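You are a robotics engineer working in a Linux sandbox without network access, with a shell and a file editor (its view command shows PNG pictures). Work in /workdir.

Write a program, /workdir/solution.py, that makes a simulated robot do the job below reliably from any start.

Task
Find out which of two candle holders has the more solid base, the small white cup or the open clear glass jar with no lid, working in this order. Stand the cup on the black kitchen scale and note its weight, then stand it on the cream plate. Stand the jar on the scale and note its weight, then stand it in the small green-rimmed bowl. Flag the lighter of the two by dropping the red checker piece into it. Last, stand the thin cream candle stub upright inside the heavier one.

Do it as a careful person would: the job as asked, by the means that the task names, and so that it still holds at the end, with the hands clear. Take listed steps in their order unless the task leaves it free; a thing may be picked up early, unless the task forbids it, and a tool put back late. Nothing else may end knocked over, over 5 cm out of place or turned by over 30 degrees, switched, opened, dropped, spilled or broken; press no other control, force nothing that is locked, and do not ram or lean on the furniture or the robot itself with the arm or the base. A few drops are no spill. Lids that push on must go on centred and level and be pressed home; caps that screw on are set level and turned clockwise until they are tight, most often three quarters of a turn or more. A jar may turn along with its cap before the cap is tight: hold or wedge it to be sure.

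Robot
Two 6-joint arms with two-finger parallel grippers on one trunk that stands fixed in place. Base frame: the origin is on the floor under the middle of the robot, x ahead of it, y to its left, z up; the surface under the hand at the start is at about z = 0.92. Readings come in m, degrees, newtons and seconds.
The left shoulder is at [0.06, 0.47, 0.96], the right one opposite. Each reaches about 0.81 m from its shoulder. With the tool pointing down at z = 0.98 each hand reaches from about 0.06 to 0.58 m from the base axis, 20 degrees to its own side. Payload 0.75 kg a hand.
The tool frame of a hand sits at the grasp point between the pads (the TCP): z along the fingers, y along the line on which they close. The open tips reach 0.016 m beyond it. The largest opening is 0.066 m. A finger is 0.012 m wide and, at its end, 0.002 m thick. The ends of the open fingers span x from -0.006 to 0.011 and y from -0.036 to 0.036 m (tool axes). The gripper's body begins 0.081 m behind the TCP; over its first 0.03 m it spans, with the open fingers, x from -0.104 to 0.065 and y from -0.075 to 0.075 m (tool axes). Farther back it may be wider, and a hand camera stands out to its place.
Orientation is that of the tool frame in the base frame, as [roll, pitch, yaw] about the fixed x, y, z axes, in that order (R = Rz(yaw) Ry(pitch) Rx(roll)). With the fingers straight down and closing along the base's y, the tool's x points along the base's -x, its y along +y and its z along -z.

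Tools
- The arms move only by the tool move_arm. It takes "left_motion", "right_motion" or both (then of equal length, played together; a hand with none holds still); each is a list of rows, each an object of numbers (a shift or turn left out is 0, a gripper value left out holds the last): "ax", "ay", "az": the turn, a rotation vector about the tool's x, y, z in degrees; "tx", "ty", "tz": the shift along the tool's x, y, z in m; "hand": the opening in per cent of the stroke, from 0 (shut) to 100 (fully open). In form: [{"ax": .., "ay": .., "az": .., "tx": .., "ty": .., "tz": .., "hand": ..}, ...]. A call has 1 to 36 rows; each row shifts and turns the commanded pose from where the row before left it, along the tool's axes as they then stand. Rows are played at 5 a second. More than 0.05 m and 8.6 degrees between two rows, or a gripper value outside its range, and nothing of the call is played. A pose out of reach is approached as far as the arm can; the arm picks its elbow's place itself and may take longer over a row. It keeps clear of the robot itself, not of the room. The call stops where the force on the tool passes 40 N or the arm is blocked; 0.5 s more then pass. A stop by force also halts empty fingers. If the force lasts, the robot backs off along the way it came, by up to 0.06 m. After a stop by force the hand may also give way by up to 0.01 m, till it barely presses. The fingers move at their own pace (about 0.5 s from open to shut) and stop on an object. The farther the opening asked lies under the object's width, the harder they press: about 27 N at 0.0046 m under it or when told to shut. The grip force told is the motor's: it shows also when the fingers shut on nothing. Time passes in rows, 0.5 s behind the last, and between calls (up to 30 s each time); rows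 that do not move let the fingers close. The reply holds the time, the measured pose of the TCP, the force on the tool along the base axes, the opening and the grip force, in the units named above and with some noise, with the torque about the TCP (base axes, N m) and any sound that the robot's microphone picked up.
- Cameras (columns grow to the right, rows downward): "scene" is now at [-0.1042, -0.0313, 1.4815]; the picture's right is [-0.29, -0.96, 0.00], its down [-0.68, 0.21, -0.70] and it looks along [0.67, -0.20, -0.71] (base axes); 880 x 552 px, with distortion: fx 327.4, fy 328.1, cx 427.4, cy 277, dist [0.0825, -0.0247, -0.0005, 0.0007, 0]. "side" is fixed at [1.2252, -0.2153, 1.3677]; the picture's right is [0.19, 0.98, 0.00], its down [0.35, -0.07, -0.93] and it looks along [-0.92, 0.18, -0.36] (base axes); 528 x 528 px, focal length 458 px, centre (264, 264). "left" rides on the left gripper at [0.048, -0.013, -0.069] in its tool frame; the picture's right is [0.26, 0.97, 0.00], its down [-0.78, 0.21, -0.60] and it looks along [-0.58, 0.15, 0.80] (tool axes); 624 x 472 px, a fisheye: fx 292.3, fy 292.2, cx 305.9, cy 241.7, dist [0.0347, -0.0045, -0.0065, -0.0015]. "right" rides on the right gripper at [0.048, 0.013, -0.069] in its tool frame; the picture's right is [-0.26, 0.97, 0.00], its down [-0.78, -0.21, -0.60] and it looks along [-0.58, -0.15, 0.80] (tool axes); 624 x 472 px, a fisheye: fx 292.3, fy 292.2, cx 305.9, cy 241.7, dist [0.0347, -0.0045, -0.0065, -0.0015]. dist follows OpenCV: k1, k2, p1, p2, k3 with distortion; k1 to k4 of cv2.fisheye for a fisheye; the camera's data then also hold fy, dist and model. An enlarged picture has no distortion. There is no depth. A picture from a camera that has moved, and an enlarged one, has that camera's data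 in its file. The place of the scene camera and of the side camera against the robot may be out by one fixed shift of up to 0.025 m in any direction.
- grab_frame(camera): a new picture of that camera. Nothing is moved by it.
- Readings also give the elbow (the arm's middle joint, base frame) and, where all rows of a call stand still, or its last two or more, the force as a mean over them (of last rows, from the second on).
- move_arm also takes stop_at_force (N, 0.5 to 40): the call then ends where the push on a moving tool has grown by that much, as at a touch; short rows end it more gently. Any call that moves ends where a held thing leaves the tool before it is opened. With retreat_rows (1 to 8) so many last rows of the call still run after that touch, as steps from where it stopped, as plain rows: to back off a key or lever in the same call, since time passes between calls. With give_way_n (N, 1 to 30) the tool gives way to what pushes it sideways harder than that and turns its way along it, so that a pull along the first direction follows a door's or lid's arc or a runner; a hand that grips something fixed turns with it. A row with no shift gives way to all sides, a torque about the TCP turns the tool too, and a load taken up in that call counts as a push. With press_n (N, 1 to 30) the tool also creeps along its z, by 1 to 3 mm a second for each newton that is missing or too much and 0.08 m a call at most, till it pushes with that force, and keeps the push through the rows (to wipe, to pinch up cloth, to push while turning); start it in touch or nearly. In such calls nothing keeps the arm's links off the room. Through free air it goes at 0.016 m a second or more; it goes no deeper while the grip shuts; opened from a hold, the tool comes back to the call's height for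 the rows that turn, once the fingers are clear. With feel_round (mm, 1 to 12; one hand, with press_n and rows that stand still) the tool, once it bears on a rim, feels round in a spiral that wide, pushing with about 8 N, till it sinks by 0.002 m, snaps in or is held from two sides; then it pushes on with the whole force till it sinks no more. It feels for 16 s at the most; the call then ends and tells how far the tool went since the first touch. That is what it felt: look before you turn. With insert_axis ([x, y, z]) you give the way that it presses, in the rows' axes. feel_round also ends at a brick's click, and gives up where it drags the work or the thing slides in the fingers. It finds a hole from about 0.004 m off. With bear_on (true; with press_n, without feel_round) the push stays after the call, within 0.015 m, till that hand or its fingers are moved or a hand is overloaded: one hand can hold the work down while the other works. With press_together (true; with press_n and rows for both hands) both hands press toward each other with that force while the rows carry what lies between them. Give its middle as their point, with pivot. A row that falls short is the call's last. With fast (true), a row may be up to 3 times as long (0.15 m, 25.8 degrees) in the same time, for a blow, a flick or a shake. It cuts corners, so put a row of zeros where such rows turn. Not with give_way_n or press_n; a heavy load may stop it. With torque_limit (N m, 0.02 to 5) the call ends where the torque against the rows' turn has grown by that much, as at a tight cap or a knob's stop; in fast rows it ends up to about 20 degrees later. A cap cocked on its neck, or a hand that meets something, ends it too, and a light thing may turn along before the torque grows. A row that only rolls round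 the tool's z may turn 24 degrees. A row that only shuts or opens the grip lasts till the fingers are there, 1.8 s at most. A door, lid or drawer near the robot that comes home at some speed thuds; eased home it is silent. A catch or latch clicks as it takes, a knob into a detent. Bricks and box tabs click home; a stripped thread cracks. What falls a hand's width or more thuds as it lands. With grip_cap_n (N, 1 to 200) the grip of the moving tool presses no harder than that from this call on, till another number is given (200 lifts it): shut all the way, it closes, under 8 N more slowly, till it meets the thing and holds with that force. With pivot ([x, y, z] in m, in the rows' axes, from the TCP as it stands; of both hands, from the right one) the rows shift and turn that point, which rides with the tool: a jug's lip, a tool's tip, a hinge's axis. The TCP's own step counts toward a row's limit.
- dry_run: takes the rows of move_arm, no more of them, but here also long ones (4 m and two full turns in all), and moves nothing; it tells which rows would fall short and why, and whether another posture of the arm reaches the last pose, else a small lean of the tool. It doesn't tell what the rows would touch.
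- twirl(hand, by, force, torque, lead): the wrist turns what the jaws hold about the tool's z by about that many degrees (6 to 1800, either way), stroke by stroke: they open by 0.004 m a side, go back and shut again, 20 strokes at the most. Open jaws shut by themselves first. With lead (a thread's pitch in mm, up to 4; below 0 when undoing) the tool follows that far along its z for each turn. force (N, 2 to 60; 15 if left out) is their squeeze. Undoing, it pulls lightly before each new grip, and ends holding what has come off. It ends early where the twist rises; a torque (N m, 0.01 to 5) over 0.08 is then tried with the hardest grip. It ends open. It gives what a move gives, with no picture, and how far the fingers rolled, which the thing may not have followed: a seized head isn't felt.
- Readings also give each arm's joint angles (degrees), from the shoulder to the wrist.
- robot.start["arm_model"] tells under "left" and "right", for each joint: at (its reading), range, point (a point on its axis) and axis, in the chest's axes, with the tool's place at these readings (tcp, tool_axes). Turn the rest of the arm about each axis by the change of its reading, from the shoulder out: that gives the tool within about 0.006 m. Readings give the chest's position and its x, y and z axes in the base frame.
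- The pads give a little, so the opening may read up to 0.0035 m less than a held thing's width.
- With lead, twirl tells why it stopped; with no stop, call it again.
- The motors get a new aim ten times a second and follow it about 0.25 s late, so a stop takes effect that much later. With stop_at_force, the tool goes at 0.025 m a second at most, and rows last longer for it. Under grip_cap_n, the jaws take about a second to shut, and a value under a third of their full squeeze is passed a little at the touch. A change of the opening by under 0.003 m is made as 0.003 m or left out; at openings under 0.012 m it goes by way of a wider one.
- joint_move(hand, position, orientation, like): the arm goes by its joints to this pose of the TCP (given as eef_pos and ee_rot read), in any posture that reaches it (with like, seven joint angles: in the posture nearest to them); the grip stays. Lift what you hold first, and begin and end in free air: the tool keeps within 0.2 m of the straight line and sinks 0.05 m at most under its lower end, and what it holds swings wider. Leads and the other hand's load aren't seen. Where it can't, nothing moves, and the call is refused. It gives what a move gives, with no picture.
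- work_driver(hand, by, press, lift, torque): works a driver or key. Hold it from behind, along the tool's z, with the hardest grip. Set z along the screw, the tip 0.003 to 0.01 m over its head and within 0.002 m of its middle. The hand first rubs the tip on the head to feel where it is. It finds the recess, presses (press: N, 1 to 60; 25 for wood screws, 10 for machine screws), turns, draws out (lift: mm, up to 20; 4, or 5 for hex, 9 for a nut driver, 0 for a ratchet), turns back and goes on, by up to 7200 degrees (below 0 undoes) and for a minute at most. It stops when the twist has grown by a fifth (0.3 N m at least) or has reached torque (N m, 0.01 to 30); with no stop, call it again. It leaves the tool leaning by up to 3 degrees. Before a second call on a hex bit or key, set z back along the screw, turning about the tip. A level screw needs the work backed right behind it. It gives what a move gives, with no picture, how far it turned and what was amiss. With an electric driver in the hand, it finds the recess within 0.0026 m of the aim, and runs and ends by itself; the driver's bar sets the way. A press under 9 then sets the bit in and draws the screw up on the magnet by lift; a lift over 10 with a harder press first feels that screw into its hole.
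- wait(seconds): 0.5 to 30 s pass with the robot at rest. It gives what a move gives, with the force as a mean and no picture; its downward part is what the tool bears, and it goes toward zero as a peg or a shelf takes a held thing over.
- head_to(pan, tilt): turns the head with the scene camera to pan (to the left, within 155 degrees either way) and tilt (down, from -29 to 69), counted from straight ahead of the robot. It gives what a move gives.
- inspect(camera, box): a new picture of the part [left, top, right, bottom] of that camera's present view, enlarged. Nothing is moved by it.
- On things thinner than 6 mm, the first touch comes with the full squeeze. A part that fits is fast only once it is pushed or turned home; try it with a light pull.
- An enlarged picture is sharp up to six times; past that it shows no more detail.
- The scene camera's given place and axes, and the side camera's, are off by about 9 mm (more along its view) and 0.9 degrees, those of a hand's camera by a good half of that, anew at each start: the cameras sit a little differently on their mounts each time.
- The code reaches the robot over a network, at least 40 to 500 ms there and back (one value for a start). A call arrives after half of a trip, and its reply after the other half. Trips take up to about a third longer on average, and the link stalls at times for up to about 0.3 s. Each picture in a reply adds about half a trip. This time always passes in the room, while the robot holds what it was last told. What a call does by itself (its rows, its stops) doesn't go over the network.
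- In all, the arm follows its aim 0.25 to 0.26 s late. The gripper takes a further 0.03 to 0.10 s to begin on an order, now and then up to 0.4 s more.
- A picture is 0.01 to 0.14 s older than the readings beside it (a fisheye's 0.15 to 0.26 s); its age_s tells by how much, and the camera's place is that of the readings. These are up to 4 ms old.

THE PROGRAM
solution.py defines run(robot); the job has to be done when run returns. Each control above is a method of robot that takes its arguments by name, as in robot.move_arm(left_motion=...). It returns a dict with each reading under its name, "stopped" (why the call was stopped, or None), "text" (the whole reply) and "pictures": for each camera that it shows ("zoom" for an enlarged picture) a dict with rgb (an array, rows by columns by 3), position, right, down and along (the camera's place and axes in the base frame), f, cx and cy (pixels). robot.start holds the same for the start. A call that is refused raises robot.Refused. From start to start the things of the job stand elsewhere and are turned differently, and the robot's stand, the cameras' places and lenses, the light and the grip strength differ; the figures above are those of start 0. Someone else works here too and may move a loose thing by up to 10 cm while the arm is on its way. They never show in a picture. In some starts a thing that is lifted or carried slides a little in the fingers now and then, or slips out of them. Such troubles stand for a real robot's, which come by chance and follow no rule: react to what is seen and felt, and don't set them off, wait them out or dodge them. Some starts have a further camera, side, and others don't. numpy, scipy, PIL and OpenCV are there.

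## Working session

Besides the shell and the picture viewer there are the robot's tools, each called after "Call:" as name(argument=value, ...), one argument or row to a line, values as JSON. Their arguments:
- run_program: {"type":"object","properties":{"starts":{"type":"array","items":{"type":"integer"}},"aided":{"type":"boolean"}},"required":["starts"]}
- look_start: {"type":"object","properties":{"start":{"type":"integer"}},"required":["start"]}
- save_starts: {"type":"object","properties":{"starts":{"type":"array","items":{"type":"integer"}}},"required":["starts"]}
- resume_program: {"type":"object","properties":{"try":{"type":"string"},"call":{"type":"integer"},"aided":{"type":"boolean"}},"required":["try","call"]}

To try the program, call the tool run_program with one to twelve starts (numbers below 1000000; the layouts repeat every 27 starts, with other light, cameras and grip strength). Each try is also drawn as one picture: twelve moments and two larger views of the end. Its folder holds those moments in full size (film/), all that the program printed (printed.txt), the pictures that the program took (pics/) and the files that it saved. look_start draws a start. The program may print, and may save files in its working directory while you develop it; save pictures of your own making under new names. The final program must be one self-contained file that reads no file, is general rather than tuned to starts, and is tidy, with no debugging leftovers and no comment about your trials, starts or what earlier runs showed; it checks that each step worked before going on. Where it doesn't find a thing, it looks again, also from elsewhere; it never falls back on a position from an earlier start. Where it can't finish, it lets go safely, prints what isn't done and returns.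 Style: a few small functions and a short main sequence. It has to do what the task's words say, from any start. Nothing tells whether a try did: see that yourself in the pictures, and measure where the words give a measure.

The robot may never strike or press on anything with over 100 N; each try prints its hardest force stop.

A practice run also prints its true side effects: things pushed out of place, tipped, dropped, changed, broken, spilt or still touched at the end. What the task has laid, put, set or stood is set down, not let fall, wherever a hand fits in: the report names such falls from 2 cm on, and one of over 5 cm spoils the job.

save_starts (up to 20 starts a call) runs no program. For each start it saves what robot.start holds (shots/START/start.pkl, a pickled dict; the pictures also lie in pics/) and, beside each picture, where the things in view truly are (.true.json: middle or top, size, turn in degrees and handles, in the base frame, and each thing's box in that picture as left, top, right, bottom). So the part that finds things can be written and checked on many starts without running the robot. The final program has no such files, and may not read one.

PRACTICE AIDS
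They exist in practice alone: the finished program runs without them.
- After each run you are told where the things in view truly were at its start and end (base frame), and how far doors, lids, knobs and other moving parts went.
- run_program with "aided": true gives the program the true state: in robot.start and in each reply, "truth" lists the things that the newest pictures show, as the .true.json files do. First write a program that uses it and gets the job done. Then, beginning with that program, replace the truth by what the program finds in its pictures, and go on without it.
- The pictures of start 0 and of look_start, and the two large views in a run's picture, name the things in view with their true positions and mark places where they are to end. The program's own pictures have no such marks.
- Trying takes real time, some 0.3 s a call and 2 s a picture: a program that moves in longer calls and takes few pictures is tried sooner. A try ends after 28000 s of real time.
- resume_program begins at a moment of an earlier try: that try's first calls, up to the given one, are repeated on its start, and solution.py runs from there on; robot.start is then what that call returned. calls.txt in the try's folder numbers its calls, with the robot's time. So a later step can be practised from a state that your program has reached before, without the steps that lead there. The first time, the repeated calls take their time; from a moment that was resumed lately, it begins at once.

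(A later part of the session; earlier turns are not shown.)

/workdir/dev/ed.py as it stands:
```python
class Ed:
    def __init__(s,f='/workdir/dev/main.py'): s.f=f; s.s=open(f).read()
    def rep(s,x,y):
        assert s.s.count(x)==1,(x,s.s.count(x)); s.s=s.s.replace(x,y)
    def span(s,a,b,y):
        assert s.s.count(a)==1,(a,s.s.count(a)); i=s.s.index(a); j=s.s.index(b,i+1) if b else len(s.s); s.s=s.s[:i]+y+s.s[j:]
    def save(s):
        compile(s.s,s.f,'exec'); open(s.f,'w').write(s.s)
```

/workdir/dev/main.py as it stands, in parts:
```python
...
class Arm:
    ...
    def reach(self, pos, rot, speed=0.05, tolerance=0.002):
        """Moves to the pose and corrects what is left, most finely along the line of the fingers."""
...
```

Call:
run_program(
  starts=[0,1,2,4,5,6,7,18],
  aided=true,
)

```text
start 0: the program ran to its end; ended at 504 s after 311 calls; force stops 0; side effects: none; picture: runs/017_start0/film.png
truly, at the start (base frame, m): espresso cup middle [0.549, -0.08, 0.949], turned 0.0 degrees; kitchen scale pan top [0.388, -0.12, 0.938], turned -90.0 degrees; side plate middle [0.461, 0.125, 0.932], turned 99.0 degrees; mason jar middle [0.622, -0.167, 0.964], turned 14.0 degrees; pudding basin middle [0.496, -0.347, 0.943], turned 59.0 degrees; checker middle [0.318, -0.41, 0.924], turned -27.0 degrees; candle stub middle [0.306, 0.188, 0.952], turned 101.0 degrees; kitchen scale tare button middle [0.284, -0.175, 0.939], slid to -0.0 (shut 0.0, open 0.002); kitchen scale middle [0.37, -0.12, 0.929], turned -90.0 degrees; egg scale middle [0.42, 0.3, 0.962], turned 0.0 degrees; egg scale pan middle [0.468, 0.3, 0.967], slid to 0.0001 (shut 0.0, open 0.006)
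truly, at the end (base frame, m): espresso cup middle [0.48, 0.128, 0.954], turned 12.0 degrees; kitchen scale pan top [0.388, -0.12, 0.938], turned -90.0 degrees; side plate middle [0.461, 0.125, 0.932], turned 99.0 degrees; mason jar middle [0.496, -0.346, 0.971], turned 2.0 degrees; pudding basin middle [0.496, -0.347, 0.943], turned 59.0 degrees; checker middle [0.496, -0.343, 0.935], turned -24.0 degrees; candle stub middle [0.458, 0.126, 0.963], turned 109.0 degrees; egg scale middle [0.42, 0.3, 0.962], turned 0.0 degrees; egg scale pan middle [0.468, 0.3, 0.967], slid to 0.0001 (shut 0.0, open 0.006); kitchen scale tare button middle [0.284, -0.175, 0.939], slid to -0.0 (shut 0.0, open 0.002); kitchen scale middle [0.37, -0.12, 0.929], turned -90.0 degrees
truly, parts that move: kitchen scale tare button slides from 0 (shut) to 2 (open) mm: -0 at the start, -0 to -0 on the way, -0 at the end; egg scale pan slides from 0 (shut) to 6 (open) mm: 0.1 at the start, 0.1 to 0.1 on the way, 0.1 at the end
The cup weighs 149 g.
Looking again: the plate is not where it was.
Looking again: the plate is not where it was.
Looking again: the plate is not where it was.
Looking again: the cup is not where it was.
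The jar weighs 132 g.
The cup has the more solid base.

start 1: the program ran to its end; ended at 341 s after 210 calls; force stops 0; side effects: none; picture: runs/017_start1/film.png
truly, at the start (base frame, m): espresso cup middle [0.675, -0.097, 0.949], turned 40.0 degrees; kitchen scale pan top [0.438, -0.07, 0.938], turned -90.0 degrees; side plate middle [0.492, 0.182, 0.932], turned -7.0 degrees; mason jar middle [0.637, -0.218, 0.964], turned 128.0 degrees; pudding basin middle [0.527, -0.362, 0.943], turned 110.0 degrees; checker middle [0.311, -0.239, 0.924], turned 92.0 degrees; candle stub middle [0.339, 0.238, 0.952], turned 165.0 degrees; kitchen scale tare button middle [0.334, -0.125, 0.939], slid to -0.0 (shut 0.0, open 0.002); egg scale middle [0.47, 0.35, 0.962], turned 0.0 degrees; kitchen scale middle [0.42, -0.07, 0.929], turned -90.0 degrees; egg scale pan middle [0.518, 0.35, 0.967], slid to 0.0001 (shut 0.0, open 0.006)
truly, at the end (base frame, m): espresso cup middle [0.478, 0.204, 0.954], turned 122.0 degrees; kitchen scale pan top [0.438, -0.07, 0.938], turned -90.0 degrees; side plate middle [0.492, 0.182, 0.932], turned -7.0 degrees; mason jar middle [0.527, -0.363, 0.971], turned 117.0 degrees; pudding basin middle [0.527, -0.362, 0.943], turned 110.0 degrees; checker middle [0.528, -0.365, 0.935], turned 64.0 degrees; candle stub middle [0.486, 0.188, 0.963], turned 173.0 degrees; egg scale middle [0.47, 0.35, 0.962], turned 0.0 degrees; egg scale pan middle [0.518, 0.35, 0.967], slid to 0.0001 (shut 0.0, open 0.006); kitchen scale tare button middle [0.334, -0.125, 0.939], slid to -0.0 (shut 0.0, open 0.002)
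truly, parts that move: kitchen scale tare button slides from 0 (shut) to 2 (open) mm: -0 at the start, -0 to -0 on the way, -0 at the end; egg scale pan slides from 0 (shut) to 6 (open) mm: 0.1 at the start, 0.1 to 0.1 on the way, 0.1 at the end; island drawer slides from 0 (shut) to 410 (open) mm: 0 at the start, 0 to 0 on the way, 0 at the end
The cup weighs 148 g.
The jar weighs 132 g.
The cup has the more solid base.

start 2: the program ran to its end; ended at 473 s after 204 calls; force stops 0; side effects: mason tipped; mason was dropped, not set down; picture: runs/017_start2/film.png
truly, at the start (base frame, m): espresso cup middle [0.599, -0.03, 0.949], turned 0.0 degrees; kitchen scale pan top [0.438, -0.07, 0.938], turned -90.0 degrees; side plate middle [0.45, 0.17, 0.932], turned 100.0 degrees; mason jar middle [0.604, -0.132, 0.964], turned -8.0 degrees; pudding basin middle [0.505, -0.37, 0.943], turned -101.0 degrees; checker middle [0.291, -0.237, 0.924], turned 64.0 degrees; candle stub middle [0.294, 0.109, 0.952], turned -124.0 degrees; kitchen scale tare button middle [0.334, -0.125, 0.939], slid to -0.0 (shut 0.0, open 0.002); egg scale middle [0.47, 0.35, 0.962], turned 0.0 degrees; kitchen scale middle [0.42, -0.07, 0.929], turned -90.0 degrees; egg scale pan middle [0.518, 0.35, 0.967], slid to 0.0001 (shut 0.0, open 0.006)
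truly, at the end (base frame, m): espresso cup middle [0.468, 0.175, 0.954], turned 28.0 degrees; kitchen scale pan top [0.438, -0.07, 0.938], turned -90.0 degrees; side plate middle [0.45, 0.17, 0.932], turned 100.0 degrees; mason jar middle [0.405, -0.251, 0.952], turned -22.0 degrees; pudding basin middle [0.505, -0.37, 0.943], turned -101.0 degrees; checker middle [0.291, -0.237, 0.924], turned 64.0 degrees; candle stub middle [0.294, 0.109, 0.952], turned -124.0 degrees; egg scale middle [0.47, 0.35, 0.962], turned 0.0 degrees; egg scale pan middle [0.518, 0.35, 0.967], slid to 0.0001 (shut 0.0, open 0.006); kitchen scale tare button middle [0.334, -0.125, 0.939], slid to -0.0 (shut 0.0, open 0.002)
truly, parts that move: kitchen scale tare button slides from 0 (shut) to 2 (open) mm: -0 at the start, -0 to -0 on the way, -0 at the end; egg scale pan slides from 0 (shut) to 6 (open) mm: 0.1 at the start, 0.1 to 0.1 on the way, 0.1 at the end
The cup weighs 148 g.
The jar weighs 132 g.
Looking again: the jar is not in the fingers.
Looking again: the jar is not where it was.
Looking again: the jar is not where it was.
Looking again: the jar is not where it was.
Looking again: the jar is not where it was.
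Looking again: the jar is not where it was.
Stopped: the jar did not get to the bowl. Not done: weigh the jar and stand it in the bowl; drop the checker into the lighter; stand the candle in the heavier.

start 4: the program ran to its end; ended at 323 s after 220 calls; force stops 0; side effects: none; picture: runs/017_start4/film.png
truly, at the start (base frame, m): espresso cup middle [0.566, -0.029, 0.949], turned -2.0 degrees; kitchen scale pan top [0.388, -0.02, 0.938], turned -90.0 degrees; side plate middle [0.433, 0.233, 0.932], turned -180.0 degrees; mason jar middle [0.657, -0.151, 0.964], turned 128.0 degrees; pudding basin middle [0.484, -0.206, 0.943], turned -71.0 degrees; checker middle [0.32, -0.221, 0.924], turned -78.0 degrees; candle stub middle [0.295, 0.129, 0.952], turned 107.0 degrees; kitchen scale tare button middle [0.284, -0.075, 0.939], slid to -0.0 (shut 0.0, open 0.002); egg scale middle [0.42, 0.4, 0.962], turned 0.0 degrees; egg scale pan middle [0.468, 0.4, 0.967], slid to 0.0001 (shut 0.0, open 0.006); kitchen scale middle [0.37, -0.02, 0.929], turned -90.0 degrees
truly, at the end (base frame, m): espresso cup middle [0.45, 0.242, 0.954], turned 23.0 degrees; kitchen scale pan top [0.388, -0.02, 0.938], turned -90.0 degrees; side plate middle [0.433, 0.233, 0.932], turned -180.0 degrees; mason jar middle [0.485, -0.206, 0.971], turned 134.0 degrees; pudding basin middle [0.484, -0.206, 0.943], turned -71.0 degrees; checker middle [0.487, -0.205, 0.935], turned -91.0 degrees; candle stub middle [0.43, 0.238, 0.963], turned 131.0 degrees; egg scale middle [0.42, 0.4, 0.962], turned 0.0 degrees; egg scale pan middle [0.468, 0.4, 0.967], slid to 0.0001 (shut 0.0, open 0.006); kitchen scale tare button middle [0.284, -0.075, 0.939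], slid to -0.0 (shut 0.0, open 0.002)
truly, parts that move: kitchen scale tare button slides from 0 (shut) to 2 (open) mm: -0 at the start, -0 to -0 on the way, -0 at the end; egg scale pan slides from 0 (shut) to 6 (open) mm: 0.1 at the start, 0.1 to 0.1 on the way, 0.1 at the end
The cup weighs 149 g.
The jar weighs 132 g.
Looking again: the checker is not seen at the jar.
The cup has the more solid base.

start 5: the program ran to its end; ended at 525 s after 289 calls; force stops 0; side effects: none; picture: runs/017_start5/film.png
truly, at the start (base frame, m): espresso cup middle [0.599, -0.03, 0.949], turned 0.0 degrees; kitchen scale pan top [0.438, -0.07, 0.938], turned -90.0 degrees; side plate middle [0.49, 0.15, 0.932], turned -92.0 degrees; mason jar middle [0.669, -0.162, 0.964], turned -158.0 degrees; pudding basin middle [0.495, -0.343, 0.943], turned 60.0 degrees; checker middle [0.359, -0.249, 0.924], turned 134.0 degrees; candle stub middle [0.3, 0.125, 0.952], turned 149.0 degrees; kitchen scale tare button middle [0.334, -0.125, 0.939], slid to -0.0 (shut 0.0, open 0.002); egg scale middle [0.47, 0.35, 0.962], turned 0.0 degrees; kitchen scale middle [0.42, -0.07, 0.929], turned -90.0 degrees; egg scale pan middle [0.518, 0.35, 0.967], slid to 0.0001 (shut 0.0, open 0.006)
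truly, at the end (base frame, m): espresso cup middle [0.445, -0.071, 0.967], turned 22.0 degrees; kitchen scale pan top [0.438, -0.07, 0.938], turned -90.0 degrees; side plate middle [0.49, 0.15, 0.932], turned -92.0 degrees; mason jar middle [0.669, -0.162, 0.964], turned -158.0 degrees; pudding basin middle [0.495, -0.343, 0.943], turned 60.0 degrees; checker middle [0.359, -0.249, 0.924], turned 134.0 degrees; candle stub middle [0.3, 0.125, 0.952], turned 149.0 degrees; egg scale middle [0.47, 0.35, 0.962], turned 0.0 degrees; egg scale pan middle [0.518, 0.35, 0.967], slid to 0.0001 (shut 0.0, open 0.006); kitchen scale tare button middle [0.334, -0.125, 0.939], slid to -0.0 (shut 0.0, open 0.002)
truly, parts that move: kitchen scale tare button slides from 0 (shut) to 2 (open) mm: -0 at the start, -0 to -0 on the way, -0 at the end; egg scale pan slides from 0 (shut) to 6 (open) mm: 0.1 at the start, 0.1 to 0.1 on the way, 0.1 at the end; island drawer slides from 0 (shut) to 410 (open) mm: 0 at the start, 0 to 0 on the way, 0 at the end
Looking again: the cup is not where it was.
Looking again: the cup is not in the fingers.
The cup weighs 149 g.
Looking again: the plate is not where it was.
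Looking again: the plate is not where it was.
Looking again: the plate is not where it was.
Looking again: the plate is not where it was.
Looking again: the plate is not where it was.
Looking again: the plate is not where it was.
Stopped: the cup did not get to the plate. Not done: weigh the cup and stand it on the plate; weigh the jar and stand it in the bowl; drop the checker into the lighter; stand the candle in the heavier.

start 6: the program ran to its end; ended at 307 s after 210 calls; force stops 0; side effects: none; picture: runs/017_start6/film.png
truly, at the start (base frame, m): espresso cup middle [0.549, 0.07, 0.949], turned 0.0 degrees; kitchen scale pan top [0.388, 0.03, 0.938], turned -90.0 degrees; side plate middle [0.431, 0.264, 0.932], turned 2.0 degrees; mason jar middle [0.623, -0.146, 0.964], turned -11.0 degrees; pudding basin middle [0.405, -0.261, 0.943], turned -135.0 degrees; checker middle [0.291, -0.103, 0.924], turned 125.0 degrees; candle stub middle [0.256, 0.253, 0.952], turned -168.0 degrees; kitchen scale tare button middle [0.284, -0.025, 0.939], slid to -0.0 (shut 0.0, open 0.002); kitchen scale middle [0.37, 0.03, 0.929], turned -90.0 degrees; egg scale middle [0.42, 0.45, 0.962], turned 0.0 degrees; egg scale pan middle [0.468, 0.45, 0.967], slid to 0.0001 (shut 0.0, open 0.006)
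truly, at the end (base frame, m): espresso cup middle [0.442, 0.27, 0.954], turned 11.0 degrees; kitchen scale pan top [0.388, 0.03, 0.938], turned -90.0 degrees; side plate middle [0.431, 0.264, 0.932], turned 2.0 degrees; mason jar middle [0.403, -0.263, 0.971], turned -8.0 degrees; pudding basin middle [0.405, -0.261, 0.943], turned -134.0 degrees; checker middle [0.405, -0.263, 0.935], turned 99.0 degrees; candle stub middle [0.421, 0.266, 0.963], turned -149.0 degrees; egg scale middle [0.42, 0.45, 0.962], turned 0.0 degrees; egg scale pan middle [0.468, 0.45, 0.967], slid to 0.0001 (shut 0.0, open 0.006)
truly, parts that move: kitchen scale tare button slides from 0 (shut) to 2 (open) mm: -0 at the start, -0 to -0 on the way, -0 at the end; egg scale pan slides from 0 (shut) to 6 (open) mm: 0.1 at the start, 0.1 to 0.1 on the way, 0.1 at the end
The cup weighs 149 g.
The jar weighs 132 g.
The cup has the more solid base.

start 7: the program ran to its end; ended at 64 s after 30 calls; force stops 0; side effects: none; picture: runs/017_start7/film.png
truly, at the start (base frame, m): espresso cup middle [0.655, -0.073, 0.949], turned -32.0 degrees; kitchen scale pan top [0.388, -0.02, 0.938], turned -90.0 degrees; side plate middle [0.43, 0.242, 0.932], turned -2.0 degrees; mason jar middle [0.564, -0.229, 0.964], turned 178.0 degrees; pudding basin middle [0.42, -0.241, 0.943], turned 68.0 degrees; checker middle [0.271, -0.292, 0.924], turned -28.0 degrees; candle stub middle [0.248, 0.175, 0.952], turned 45.0 degrees; egg scale middle [0.42, 0.4, 0.962], turned 0.0 degrees; kitchen scale tare button middle [0.284, -0.075, 0.939], slid to -0.0 (shut 0.0, open 0.002); egg scale pan middle [0.468, 0.4, 0.967], slid to 0.0001 (shut 0.0, open 0.006); kitchen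 scale middle [0.37, -0.02, 0.929], turned -90.0 degrees
truly, at the end (base frame, m): espresso cup middle [0.699, -0.006, 0.949], turned -31.0 degrees; kitchen scale pan top [0.388, -0.02, 0.938], turned -90.0 degrees; side plate middle [0.43, 0.242, 0.932], turned -2.0 degrees; mason jar middle [0.564, -0.229, 0.964], turned 178.0 degrees; pudding basin middle [0.42, -0.241, 0.943], turned 68.0 degrees; checker middle [0.271, -0.292, 0.924], turned -28.0 degrees; candle stub middle [0.248, 0.175, 0.952], turned 45.0 degrees; egg scale middle [0.42, 0.4, 0.962], turned 0.0 degrees; egg scale pan middle [0.468, 0.4, 0.967], slid to 0.0001 (shut 0.0, open 0.006); kitchen scale tare button middle [0.284, -0.075, 0.939], slid to -0.0 (shut 0.0, open 0.002)
truly, parts that move: kitchen scale tare button slides from 0 (shut) to 2 (open) mm: -0 at the start, -0 to -0 on the way, -0 at the end; egg scale pan slides from 0 (shut) to 6 (open) mm: 0.1 at the start, 0.1 to 0.1 on the way, 0.1 at the end
Looking again: the cup is not where it was.
Stopped: the cup is out of reach. Not done: weigh the cup and stand it on the plate; weigh the jar and stand it in the bowl; drop the checker into the lighter; stand the candle in the heavier.

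start 18: the program ran to its end; ended at 301 s after 206 calls; force stops 0; side effects: none; picture: runs/017_start18/film.png
truly, at the start (base frame, m): espresso cup middle [0.599, -0.03, 0.949], turned 0.0 degrees; kitchen scale pan top [0.438, -0.07, 0.938], turned -90.0 degrees; side plate middle [0.472, 0.197, 0.932], turned -90.0 degrees; mason jar middle [0.54, -0.224, 0.964], turned 5.0 degrees; pudding basin middle [0.432, -0.378, 0.943], turned 85.0 degrees; checker middle [0.367, -0.2, 0.924], turned -115.0 degrees; candle stub middle [0.446, 0.042, 0.952], turned -107.0 degrees; kitchen scale tare button middle [0.334, -0.125, 0.939], slid to -0.0 (shut 0.0, open 0.002); egg scale middle [0.47, 0.35, 0.962], turned 0.0 degrees; kitchen scale middle [0.42, -0.07, 0.929], turned -90.0 degrees; egg scale pan middle [0.518, 0.35, 0.967], slid to 0.0001 (shut 0.0, open 0.006)
truly, at the end (base frame, m): espresso cup middle [0.495, 0.201, 0.954], turned 25.0 degrees; kitchen scale pan top [0.438, -0.07, 0.938], turned -90.0 degrees; side plate middle [0.472, 0.197, 0.932], turned -90.0 degrees; mason jar middle [0.434, -0.38, 0.971], turned -8.0 degrees; pudding basin middle [0.432, -0.378, 0.943], turned 84.0 degrees; checker middle [0.434, -0.381, 0.935], turned -141.0 degrees; candle stub middle [0.471, 0.198, 0.963], turned -95.0 degrees; egg scale middle [0.47, 0.35, 0.962], turned 0.0 degrees; egg scale pan middle [0.518, 0.35, 0.967], slid to 0.0001 (shut 0.0, open 0.006); kitchen scale tare button middle [0.334, -0.125, 0.939], slid to -0.0 (shut 0.0, open 0.002)
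truly, parts that move: kitchen scale tare button slides from 0 (shut) to 2 (open) mm: -0 at the start, -0 to -0 on the way, -0 at the end; egg scale pan slides from 0 (shut) to 6 (open) mm: 0.1 at the start, 0.1 to 0.1 on the way, 0.1 at the end
The cup weighs 149 g.
The jar weighs 132 g.
The cup has the more solid base.
```

```bash
cd /workdir; grep -E "STOP|SOUND|SETBACK|^align" runs/017_*/debug.txt | cut -c10-200
```

```text
start0/debug.txt:align left cam [-0.0 3.5 -5.4] offset [6.8 -4.9 -0.0] [1.  0.8 3.1]
start0/debug.txt:align right cam [3.8 0.8 4.9] offset [-6.1 -10.8 -0.0] [ 1.1 -1.   1.8]
start0/debug.txt:SETBACK 62 the plate is not where it was
start0/debug.txt:SETBACK 96 the plate is not where it was
start0/debug.txt:SETBACK 126 the plate is not where it was
start0/debug.txt:SETBACK 150 the cup is not where it was
start1/debug.txt:align left cam [-3.2 -0.6 7.2] offset [-12.1 -8.7 0.0] [-0.3 -1.9  3.9]
start1/debug.txt:align right cam [-3.5 1.1 2.2] offset [-9.5 -14.4 -0.0] [-2.9 -0.8  3.2]
start18/debug.txt:align left cam [4.4 -2.4 -2.4] offset [11.7 -7.8 -0.0] [-0.7 -0.8  1.4]
start18/debug.txt:align right cam [-2.3 -0.8 -5.6] offset [7.7 -10.4 0.0] [-2.9 -1.7  4.4]
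start2/debug.txt:align left cam [5.6 0.5 -0.5] offset [7.4 -11.9 0.0] [-3.2 -2.7  3.6]
start2/debug.txt:align right cam [7.5 1.1 -6.8] offset [11.8 -9.0 -0.0] [-0.3  0.4 -3.1]
start2/debug.txt:STOP 136 stopped in row 10 (right hand): the held thing left the tool; the commanded pose is now the measured one
start2/debug.txt:SETBACK 140 the jar is not in the fingers
start2/debug.txt:SETBACK 152 the jar is not where it was
start2/debug.txt:SETBACK 164 the jar is not where it was
start2/debug.txt:SETBACK 176 the jar is not where it was
start2/debug.txt:SETBACK 188 the jar is not where it was
start2/debug.txt:SETBACK 200 the jar is not where it was
start2/debug.txt:SETBACK 204 the jar did not get to the bowl
start4/debug.txt:align left cam [-1.0 -3.2 5.0] offset [-10.6 -4.3 0.0] [ 1.8 -1.2  1.2]
start4/debug.txt:align right cam [-4.7 -1.6 -1.4] offset [-8.6 -6.8 0.0] [-0.3 -0.4 -2.2]
start4/debug.txt:SETBACK 173 the checker is not seen at the jar
start5/debug.txt:align left cam [-0.2 1.1 -0.2] offset [-3.0 24.1 -0.0] [-1.1  1.1  1.9]
start5/debug.txt:align right cam [-0.7 -0.6 0.8] offset [-4.9 16.9 0.0] [-0.  -0.8 -4.4]
start5/debug.txt:SETBACK 23 the cup is not where it was
start5/debug.txt:STOP 42 stopped in row 11 (right hand): the held thing left the tool; the commanded pose is now the measured one
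start5/debug.txt:SETBACK 45 the cup is not in the fingers
start5/debug.txt:SETBACK 101 the plate is not where it was
start5/debug.txt:SETBACK 132 the plate is not where it was
start5/debug.txt:SETBACK 171 the plate is not where it was
start5/debug.txt:SETBACK 210 the plate is not where it was
start5/debug.txt:SETBACK 242 the plate is not where it was
start5/debug.txt:SETBACK 274 the plate is not where it was
start5/debug.txt:SETBACK 289 the cup did not get to the plate
start6/debug.txt:align left cam [4.6 -5.8 2.1] offset [-1.9 16.5 0.0] [-0.6 -1.3  1.9]
start6/debug.txt:align right cam [5.0 0.9 1.7] offset [-0.1 9.4 -0.0] [0.4 1.  0.2]
start7/debug.txt:align left cam [-1.4 1.3 3.0] offset [-15.0 -21.7 0.0] [-1.6 -2.7  8. ]
start7/debug.txt:align right cam [-3.0 3.4 -3.4] offset [-16.8 -25.6 -0.0] [-2.8  0.4  4.6]
start7/debug.txt:SETBACK 24 the cup is not where it was
start7/debug.txt:SETBACK 30 the cup is out of reach
```

```bash
cd /workdir
grep -v scene runs/017_start2/debug.txt | awk '/CARRY .* jar bowl/{c++} c==1' | cut -c1-170; echo; grep -v scene runs/017_start5/debug.txt | awk '/CARRY/{c++} c>=1&&c<=2' | cut -c1-170
```

```text
CARRY 122 jar bowl right (0, 0, -0.012) tilt 26 swing -0 handle -47 cost 0.37 skew [-0.3  0.9 -3.1]
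 pick
    mv 123 r 242.7 d [109.3 363.7 -52.2] err [-0.9 -4.2 2.2] 0.2 F [-11.9, -12.8, -9.2] w 0.066
  find 124 jar [450.6 -72.0 1027.7] d [-2.8 -0.3 0.7] [-0.   0.2  0. ] m 0.42 TRUE [439.0 -66.0 1026.5] tilt 0 yaw 7.0
  grip 125 100 0.066 0.0 shift [0.2 0.5 0.4]
    mv 126 r 247.6 d [16.9 23.4 -51.8] err [-0.7 1.8 -1.6] 0.6 F [0.9, -0.7, 5.8] w 0.066
    mv 127 r 249.0 d [1.3 -1.2 0.0] err [-0.2 0.4 -0.6] 0.1 F [-1.4, -0.6, 4.3] w 0.066
    mv 128 r 250.4 d [-0.7 -0.7 2.2] err [1.0 0.1 0.8] 0.0 F [-2.1, -1.9, -8.1] w 0.066
  find 129 jar [450.7 -73.1 1028.9] d [-0.2 -1.1 1.2] [0.2 0.  0. ] m 0.47 TRUE [439.0 -66.0 1026.5] tilt 0 yaw 7.0
    mv 130 r 253.2 d [8.1 8.0 -23.7] err [0.1 0.2 -0.5] 0.1 F [2.0, 0.5, 6.0] w 0.066
  find 131 jar [451.0 -73.5 1028.5] d [0.3 -0.3 -0.4] [-0.  -0.1  0. ] m 0.47 TRUE [439.0 -66.0 1026.5] tilt 0 yaw 7.0
    mv 132 r 255.7 d [2.4 1.9 -5.9] err [0.6 0.1 -1.1] 0.2 F [-11.4, -12.6, -4.0] w 0.066
  grip 133 0 0.0549 29.2 shift [0.6 1.1 0.2]
 travel
    mv 134 r 259.3 d [0.0 0.0 40.5] err [1.0 0.8 -2.8] 0.7 F [-13.4, -13.8, -8.5] w 0.0549
  find 135 jar [453.1 -73.0 1066.6] d [1.1 -0.3 0.4] [-0.1  0.3  0. ] m 0.42 TRUE [441.0 -65.0 1064.5] tilt 1 yaw 7.0
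STOP 136 stopped in row 10 (right hand): the held thing left the tool; the commanded pose is now the measured one
    mv 136 r 263.9 d [64.8 -302.6 2.4] err [-26.5 129.4 -1.1] 14.2 F [-5.7, -3.8, -5.5] w 0.0
    mv 137 r 266.4 d [29.4 -128.7 0.0] err [1.6 0.3 5.6] 1.3 F [14.4, 3.7, 3.9] w 0.0
    mv 138 r 267.7 d [-4.5 -1.0 -4.5] err [-0.3 0.1 4.2] 0.9 F [16.1, 4.8, 5.0] w 0.0
    mv 139 r 269.2 d [0.3 0.1 -4.2] err [0.1 -0.3 -0.9] 0.4 F [7.3, 0.5, 5.9] w 0.0
  find 140 bowl [516.7 -378.8 966.8] d [-1.5 -1.7 1.8] [0.1 0.3 0. ] m 0.43 TRUE [505.0 -370.0 965.5] tilt 0 yaw -101.0
 lower
SETBACK 140 the jar is not in the fingers
 let_go
  grip 141 100 0.066 0.0 shift [-0.2 -0.1 -0.5]
    mv 142 r 274.7 d [-29.5 -6.8 50.0] err [-1.3 -0.4 2.7] 0.7 F [1.1, 0.7, -7.8] w 0.066
  grip 143 100 0.066 0.0 shift [0.1 -0.2 0.6]
    mv 144 r 278.6 d [-174.8 -85.8 39.0] err [-0.1 0.5 3.2] 0.3 F [9.1, 2.9, 6.8] w 0.066
    mv 148 l 293.4 d [53.0 -377.3 -21.4] err [2.2 3.3 0.3] 0.4 F [-11.7, 14.3, -10.7] w 0.066
    mv 150 l 298.0 d [-52.6 374.6 19.6] err [2.6 0.4 -0.2] 0.3 F [-7.7, -2.9, -12.9] w 0.066
  find 149 jar [444.1 149.9 999.3] d [-45.9 219.9 -9.7] [0. 0. 0.] m 0.22 TRUE [405.0 -251.0 996.5] tilt 90 yaw -22.0
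  find 149 jar [426.7 -50.5 1017.3] d [-24.3 23.0 -11.2] [0. 0. 0.] m 0.04 TRUE [405.0 -251.0 996.5] tilt 90 yaw -22.0

CARRY 16 cup scale right (0, 0, -0.022) tilt 54 swing 0 handle -40 cost 0.75 skew [-0.  -0.8 -4.4]
 pick
    mv 17 r 41.8 d [155.6 361.9 -89.3] err [2.0 -3.4 -0.1] 0.7 F [-10.2, -8.2, -1.2] w 0.0661
    mv 18 r 42.9 d [-2.5 3.0 0.0] err [-0.3 0.8 0.6] 0.2 F [-10.2, -9.6, -1.6] w 0.0661
  find 19 cup [585.4 -11.2 974.7] d [4.5 -1.1 -3.3] [ 1.1 -1.7  0. ] m 0.54 TRUE [579.5 -30.0 978.0] tilt 0 yaw 0.0
  grip 20 100 0.0661 0.1 shift [0.2 0.3 0.4]
    mv 21 r 48.1 d [68.1 52.0 -73.4] err [-1.8 0.8 0.0] 0.3 F [-13.0, -9.8, 0.7] w 0.0661
    mv 22 r 49.2 d [1.2 -1.4 0.0] err [0.6 0.9 -0.3] 0.0 F [-12.6, -8.8, -0.4] w 0.0661
  find 23 cup [581.9 -1.0 979.9] d [-0.6 12.0 10.5] [ 0.  -0.4  0. ] m 0.12 TRUE [654.5 -72.0 978.0] tilt 0 yaw 0.0
SETBACK 23 the cup is not where it was
 let_go
  grip 24 100 0.0661 0.1 shift [0.4 0.1 0.3]
    mv 25 r 54.1 d [-51.5 -43.2 50.0] err [1.2 0.3 -4.7] 0.1 F [12.2, 11.6, -1.4] w 0.0661
  grip 26 100 0.0661 0.0 shift [-0.1 -0.2 -0.1]
    mv 27 r 57.0 d [-48.8 -40.9 47.3] err [0.5 -0.9 -1.9] 0.7 F [11.1, 11.3, 0.5] w 0.0661
    mv 28 r 60.8 d [-125.6 -331.8 72.1] err [0.2 -2.6 2.3] 0.4 F [-8.1, 2.4, -9.7] w 0.0661
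CARRY 29 cup scale right (0.007, 0.029, -0.01) tilt 62 swing 0 handle -34 cost 1.89 skew [-0.1  1.2 -4.2]
 pick
    mv 30 r 71.7 d [212.6 366.5 -92.5] err [0.0 -1.8 3.5] 0.5 F [-7.8, -7.6, 1.0] w 0.0661
  find 31 cup [659.1 -60.9 971.9] d [2.7 -8.9 -6.1] [-0.7 -0.5  0. ] m 0.61 TRUE [654.5 -72.0 978.0] tilt 0 yaw 0.0
  grip 32 58 0.038 0.0 shift [0.6 1.1 -0.2]
    mv 33 r 77.2 d [81.3 46.5 -75.2] err [-1.3 -0.9 -0.7] 0.2 F [-13.6, -12.5, -0.4] w 0.038
  find 34 cup [660.8 -58.0 974.4] d [2.6 1.6 2.9] [-1.4  2.6  0. ] m 0.47 TRUE [654.5 -72.0 978.0] tilt 0 yaw 0.0
    mv 35 r 79.7 d [33.0 21.8 -16.7] err [-0.3 -0.0 0.3] 0.5 F [-19.8, -13.5, -1.6] w 0.038
    mv 36 r 81.0 d [6.4 4.1 -5.3] err [0.4 0.6 2.6] 0.2 F [-19.9, -14.6, -0.9] w 0.038
    mv 37 r 82.1 d [-0.5 -0.4 -2.6] err [1.5 -0.0 2.5] 0.5 F [11.4, 7.2, 5.7] w 0.038
    mv 38 r 83.2 d [-1.0 -0.7 -2.5] err [-0.1 0.2 2.5] 0.5 F [21.5, 16.6, 2.2] w 0.038
    mv 39 r 84.4 d [-0.0 -0.0 -2.5] err [0.3 0.4 2.7] 0.5 F [5.9, 4.9, 9.5] w 0.038
    mv 40 r 85.5 d [-0.4 -0.3 -2.7] err [0.9 -0.0 2.6] 0.7 F [10.1, 7.7, 9.9] w 0.038
  grip 41 0 0.0103 29.4 shift [-0.6 0.7 0.1]
 travel
STOP 42 stopped in row 11 (right hand): the held thing left the tool; the commanded pose is now the measured one
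    mv 42 r 90.4 d [0.0 0.0 90.4] err [0.9 0.4 -19.1] 1.8 F [-3.6, -2.9, -0.8] w 0.0
    mv 43 r 91.8 d [-0.9 -0.4 19.1] err [-1.1 -0.7 10.6] 0.9 F [2.0, 1.7, -6.9] w 0.0
    mv 44 r 93.2 d [1.1 0.7 -10.6] err [-1.1 -1.2 10.5] 0.8 F [-9.6, -7.0, -1.3] w 0.0
    mv 45 r 94.5 d [1.4 0.8 -10.5] err [-0.2 -0.2 2.2] 0.5 F [-7.0, -5.1, 1.3] w 0.0
SETBACK 45 the cup is not in the fingers
 let_go
  grip 46 55 0.0361 0.0 shift [-0.1 0.0 -1.7]
    mv 47 r 99.2 d [-62.3 -41.2 50.0] err [0.9 0.4 -4.7] 0.1 F [18.3, 14.8, 4.4] w 0.0361
  grip 48 100 0.0661 0.0 shift [-0.4 -0.1 -0.1]
    mv 49 r 105.0 d [-271.2 -393.7 45.7] err [-0.3 1.3 0.6] 0.2 F [2.6, 0.8, -7.7] w 0.0661
```

```bash
cd /workdir; for r in runs/017_*; do echo $r; awk '/^ (pick|travel|lower|let_go)/{t=$1} /^CARRY/{print} /  find/ && (t=="travel"||t=="lower"){print t, $0} /touch/{print}' $r/debug.txt | sed 's/\[[0-9. -]*\] d /d /; s/TRUE \[[^]]*\]//; s/skew.*//' | cut -c1-110 | grep -v CARRY | head -34; done | head -150
```

```text
runs/017_start0
travel   find 31 cup d [-1.1 0.3 0.1] [-0.9  0.9  0. ] m 0.49  tilt 1 yaw 0.0
lower   find 33 cup d [0.0 0.2 -0.5] [-0.7  0.3  0. ] m 0.46  tilt 0 yaw 7.0
  touch True [1.2 1.1 -6.5]
travel   find 62 plate d [-4.0 -12.6 -6.2] [-0.3  3.1  0. ] m 0.05  tilt 0 yaw 99.0
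  touch True [0.2 -0.8 -9.3]
travel   find 96 plate d [1.1 -10.2 -11.9] [-0.4  1.3  0. ] m 0.03  tilt 0 yaw 99.0
  touch True [1.0 -0.5 -8.3]
travel   find 126 plate d [20.4 -9.1 -0.2] [2.8 3.7 0. ] m 0.15  tilt 0 yaw 99.0
  touch True [0.5 -0.3 -9.0]
travel   find 173 cup d [-0.6 -1.0 0.6] [0.5 0.9 0. ] m 0.41  tilt 1 yaw 4.0
travel   find 175 plate d [5.7 1.7 0.8] [0.8 0.4 0. ] m 0.42  tilt 0 yaw 99.0
lower   find 176 cup d [-0.1 0.5 -0.1] [0.1 0.2 0. ] m 0.35  tilt 0 yaw 12.0
  touch True [1.2 -0.9 -6.8]
  touch True [0.4 0.7 -5.7]
travel   find 238 jar d [0.2 -0.5 0.6] [ 0.2 -0.1  0. ] m 0.40  tilt 0 yaw 33.0
travel   find 240 bowl d [-7.4 2.7 0.8] [-0.2 -1.3  0. ] m 0.34  tilt 0 yaw 59.0
lower   find 241 jar d [0.2 0.1 -0.0] [-0.1 -0.7  0. ] m 0.32  tilt 0 yaw 2.0
  touch True [1.2 0.7 -8.3]
travel   find 274 jar d [-9.4 5.7 0.5] [-0.7  0.2  0. ] m 0.24  tilt 0 yaw 2.0
travel   find 296 cup d [2.1 1.7 3.1] [-1.7 -0.8  0. ] m 0.55  tilt 0 yaw 12.0
  touch True [0.7 -0.9 -15.0]
runs/017_start1
  touch True [1.2 -0.1 -10.0]
travel   find 71 plate d [0.8 6.1 -6.3] [1.  0.9 0. ] m 0.28  tilt 0 yaw -7.0
  touch True [0.8 -1.3 -4.6]
travel   find 105 jar d [0.7 0.2 0.5] [-0.3  0.2  0. ] m 0.31  tilt 0 yaw 128.0
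lower   find 107 jar d [-1.6 -1.5 0.4] [-0.  0.  0.] m 0.34  tilt 0 yaw 151.0
  touch True [0.9 1.3 -6.8]
travel   find 141 jar d [-0.3 -0.7 0.3] [-0.1 -0.1  0. ] m 0.37  tilt 0 yaw 151.0
travel   find 143 bowl d [-1.7 -3.8 1.9] [1.3 0.4 0. ] m 0.31  tilt 0 yaw 110.0
lower   find 144 jar d [1.0 -0.6 -0.3] [-0.1 -0.5  0. ] m 0.31  tilt 0 yaw 118.0
  touch True [1.0 0.0 -7.0]
travel   find 174 jar d [-4.5 -2.1 2.4] [-0.2  0.   0. ] m 0.25  tilt 0 yaw 117.0
travel   find 196 cup d [-4.2 3.2 -0.2] [ 0.6 -0.6  0. ] m 0.50  tilt 0 yaw 122.0
  touch True [0.4 -0.8 -10.2]
runs/017_start18
  touch True [0.1 0.3 -6.2]
travel   find 64 plate d [8.0 1.5 -2.4] [1.6 3.1 0. ] m 0.36  tilt 0 yaw -90.0
  touch True [0.7 -1.0 -5.2]
travel   find 102 jar d [0.1 -1.0 -0.3] [0.2 0.  0. ] m 0.41  tilt 0 yaw 6.0
lower   find 106 jar d [-0.4 -0.2 0.2] [0.6 0.  0. ] m 0.41  tilt 0 yaw 25.0
  touch True [1.1 0.6 -7.8]
travel   find 137 jar d [0.5 -0.5 0.3] [-0.3  0.6  0. ] m 0.41  tilt 1 yaw 26.0
travel   find 142 bowl d [-3.3 -1.5 -0.9] [0.6 1.4 0. ] m 0.35  tilt 0 yaw 85.0
lower   find 143 jar d [1.0 0.1 -0.4] [0. 0. 0.] m 0.33  tilt 0 yaw -7.0
  touch True [1.4 0.4 -7.1]
travel   find 172 jar d [-4.9 -0.8 1.9] [-1.3  0.5  0. ] m 0.29  tilt 0 yaw -8.0
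travel   find 193 cup d [-3.1 2.3 1.9] [-1.1 -1.1  0. ] m 0.52  tilt 0 yaw 27.0
  touch True [0.6 -0.4 -13.7]
runs/017_start2
  touch True [-0.3 1.6 -5.3]
travel   find 72 plate d [9.4 2.3 -2.5] [-1.   1.4  0. ] m 0.41  tilt 0 yaw 100.0
  touch True [0.4 0.1 -6.4]
  touch True [0.5 0.7 -6.1]
travel   find 135 jar d [1.1 -0.3 0.4] [-0.1  0.3  0. ] m 0.42  tilt 1 yaw 7.0
travel   find 140 bowl d [-1.5 -1.7 1.8] [0.1 0.3 0. ] m 0.43  tilt 0 yaw -101.0
runs/017_start4
  touch True [0.6 0.9 -3.3]
travel   find 62 cup d [1.3 -1.9 0.3] [1.5 0.9 0. ] m 0.43  tilt 1 yaw 10.0
travel   find 64 plate d [-2.9 -2.1 -3.9] [1.2 2.3 0. ] m 0.40  tilt 0 yaw -180.0
lower   find 65 cup d [-0.2 0.8 0.3] [0.9 0.7 0. ] m 0.39  tilt 1 yaw 23.0
  touch True [1.0 -0.8 -5.6]
  touch True [0.5 0.7 -6.0]
travel   find 132 jar d [0.4 -0.3 0.2] [ 0.3 -0.1  0. ] m 0.40  tilt 0 yaw 155.0
travel   find 134 bowl d [1.4 -0.4 1.0] [-0.7 -0.2  0. ] m 0.32  tilt 0 yaw -71.0
lower   find 135 jar d [1.0 0.2 -0.4] [-0.4  0.1  0. ] m 0.35  tilt 0 yaw 133.0
  touch True [1.5 0.3 -8.3]
travel   find 163 jar d [-1.0 2.1 1.5] [-0.2  0.7  0. ] m 0.25  tilt 0 yaw 134.0
travel   find 203 cup d [-9.2 -0.2 3.3] [-0.   1.3  0. ] m 0.58  tilt 0 yaw 23.0
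  touch True [0.1 -0.1 -15.8]
runs/017_start5
  touch True [-0.3 0.1 -7.7]
travel   find 101 plate d [13.7 0.1 4.4] [0.3 2.7 0. ] m 0.15  tilt 0 yaw -92.0
  touch True [0.6 1.0 -5.6]
travel   find 132 plate d [24.2 -20.9 -11.7] [-2.6  3.9  0. ] m 0.11  tilt 0 yaw -92.0
  touch True [0.9 0.1 -6.9]
travel   find 171 plate d [15.3 -12.7 2.7] [3.3 0.7 0. ] m 0.10  tilt 0 yaw -92.0
  touch True [0.4 -1.1 -12.0]
travel   find 210 plate d [10.7 -14.6 -10.4] [-3.  4.  0.] m 0.08  tilt 0 yaw -92.0
  touch True [0.0 -0.1 -6.3]
travel   find 242 plate d [18.6 -26.2 -12.0] [-2.4  0.9  0. ] m 0.05  tilt 0 yaw -92.0
  touch True [0.7 -0.3 -7.2]
travel   find 274 plate d [26.0 -22.4 -11.9] [-2.9  4.   0. ] m 0.07  tilt 0 yaw -92.0
  touch True [-0.5 -1.1 -9.4]
runs/017_start6
travel   find 34 cup d [1.4 1.4 0.3] [-0.8  1.8  0. ] m 0.47  tilt 1 yaw 0.0
lower   find 36 cup d [-0.9 -1.5 -0.1] [0.  0.7 0. ] m 0.42  tilt 0 yaw -13.0
  touch True [0.4 -0.2 -8.4]
travel   find 71 cup d [1.3 -1.7 0.1] [0.6 0.5 0. ] m 0.48  tilt 1 yaw -13.0
travel   find 73 plate d [-11.5 3.1 -3.0] [-0.7 -2.9  0. ] m 0.47  tilt 0 yaw 2.0
lower   find 74 cup d [-0.5 -0.2 -0.0] [0.5 0.4 0. ] m 0.42  tilt 0 yaw 12.0
  touch True [1.2 -0.3 -5.7]
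  touch True [0.2 0.8 -1.3]
travel   find 136 jar d [0.1 -0.1 0.6] [0.  0.1 0. ] m 0.37  tilt 0 yaw 16.0
travel   find 139 bowl d [4.3 -5.4 5.2] [-0.4  0.5  0. ] m 0.37  tilt 0 yaw -135.0
lower   find 140 jar d [1.0 0.9 -1.5] [-0.1  1.2  0. ] m 0.35  tilt 1 yaw -8.0
  touch True [1.4 0.6 -6.1]
travel   find 172 jar d [6.0 -3.1 4.0] [-0.7  0.7  0. ] m 0.27  tilt 0 yaw -8.0
travel   find 195 cup d [-10.5 -1.0 2.8] [-0.3  0.6  0. ] m 0.63  tilt 0 yaw 11.0
  touch True [0.1 -0.3 -13.7]
runs/017_start7
```

```bash
cd /workdir; export OMP_NUM_THREADS=1; for r in runs/017_*; do echo $r; awk '/^CARRY/{printf "\n  %s %s %s t%s:", $3,$4,$8,$10; on=0} /grip [0-9]+ 0 /{on=1; printf " [%s %sN]", $4,$5} /let_go/{on=0} on&&/ mv /{if($NF!=l)printf " %s",$NF; l=$NF}' $r/debug.txt | grep -E "jar scale|jar bowl|cup scale|candle"; done; cat runs/017_start2/printed.txt | tail -3; sed -n 134,138p runs/017_start2/calls.txt | cut -c1-300; python dev/ov.py 017_start2:131,135 017_start5:101,34 017_start0:62,150 3 420
```

```text
runs/017_start0
  cup scale -0.022) t34: [0.0619 26.6N] 0.0619
  jar scale -0.012) t46: [0.0574 27.0N] 0.0574
  jar bowl -0.012) t18: [0.057 26.6N] 0.057
  candle cup -0.014) t18: [0.0171 27.3N] 0.0171
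runs/017_start1
  cup scale -0.022) t62: [0.0622 31.8N] 0.0622
  jar scale -0.012) t42: [0.0544 32.0N] 0.0544
  jar bowl -0.012) t26: [0.0547 31.7N] 0.0547
  candle cup -0.014) t18: [0.0173 31.9N] 0.0173
runs/017_start18
  cup scale -0.022) t54: [0.062 32.7N] 0.062
  jar scale -0.012) t30: [0.0572 32.6N] 0.0572
  jar bowl -0.012) t30: [0.0574 32.8N] 0.0574
  candle cup -0.014) t26: [0.0175 32.7N] 0.0175 0.0174
runs/017_start2
  cup scale -0.022) t54: [0.0617 28.7N] 0.0617
  jar scale -0.012) t46: [0.0551 29.1N] 0.0551
  jar bowl -0.012) t26: [0.0549 29.2N] 0.0549 0.0
  jar bowl -0.012) t58:
  jar bowl -0.012) t58:
  jar bowl -0.012) t58:
  jar bowl -0.012) t58:
  jar bowl -0.012) t58:
runs/017_start4
  cup scale -0.022) t46: [0.062 26.6N] 0.062
  jar scale -0.012) t54: [0.0558 27.1N] 0.0556
  jar bowl -0.012) t30: [0.0558 26.5N] 0.0558 0.0556
  candle cup -0.014) t6: [0.0178 27.6N] 0.0178 0.0177 0.0175
runs/017_start5
  cup scale -0.022) t54:
  cup scale -0.01) t62: [0.0103 29.4N]
  cup scale -0.012) t62: [0.0616 29.5N] 0.0616
runs/017_start6
  cup scale -0.022) t34: [0.0619 32.8N] 0.0619
  jar scale -0.012) t46: [0.0554 33.0N] 0.0554
  jar bowl -0.012) t34: [0.0556 33.1N] 0.0556
  candle cup -0.014) t6: [0.0177 33.0N] 0.0177
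runs/017_start7
  cup scale -0.022) t62:
Looking again: the jar is not where it was.
Looking again: the jar is not where it was.
Stopped: the jar did not get to the bowl. Not done: weigh the jar and stand it in the bowl; drop the checker into the lighter; stand the candle in the heavier.
134 259.3 s move_arm
135 259.9 s grab_frame
136 263.9 s move_arm
137 266.4 s move_arm
138 267.7 s move_arm
```

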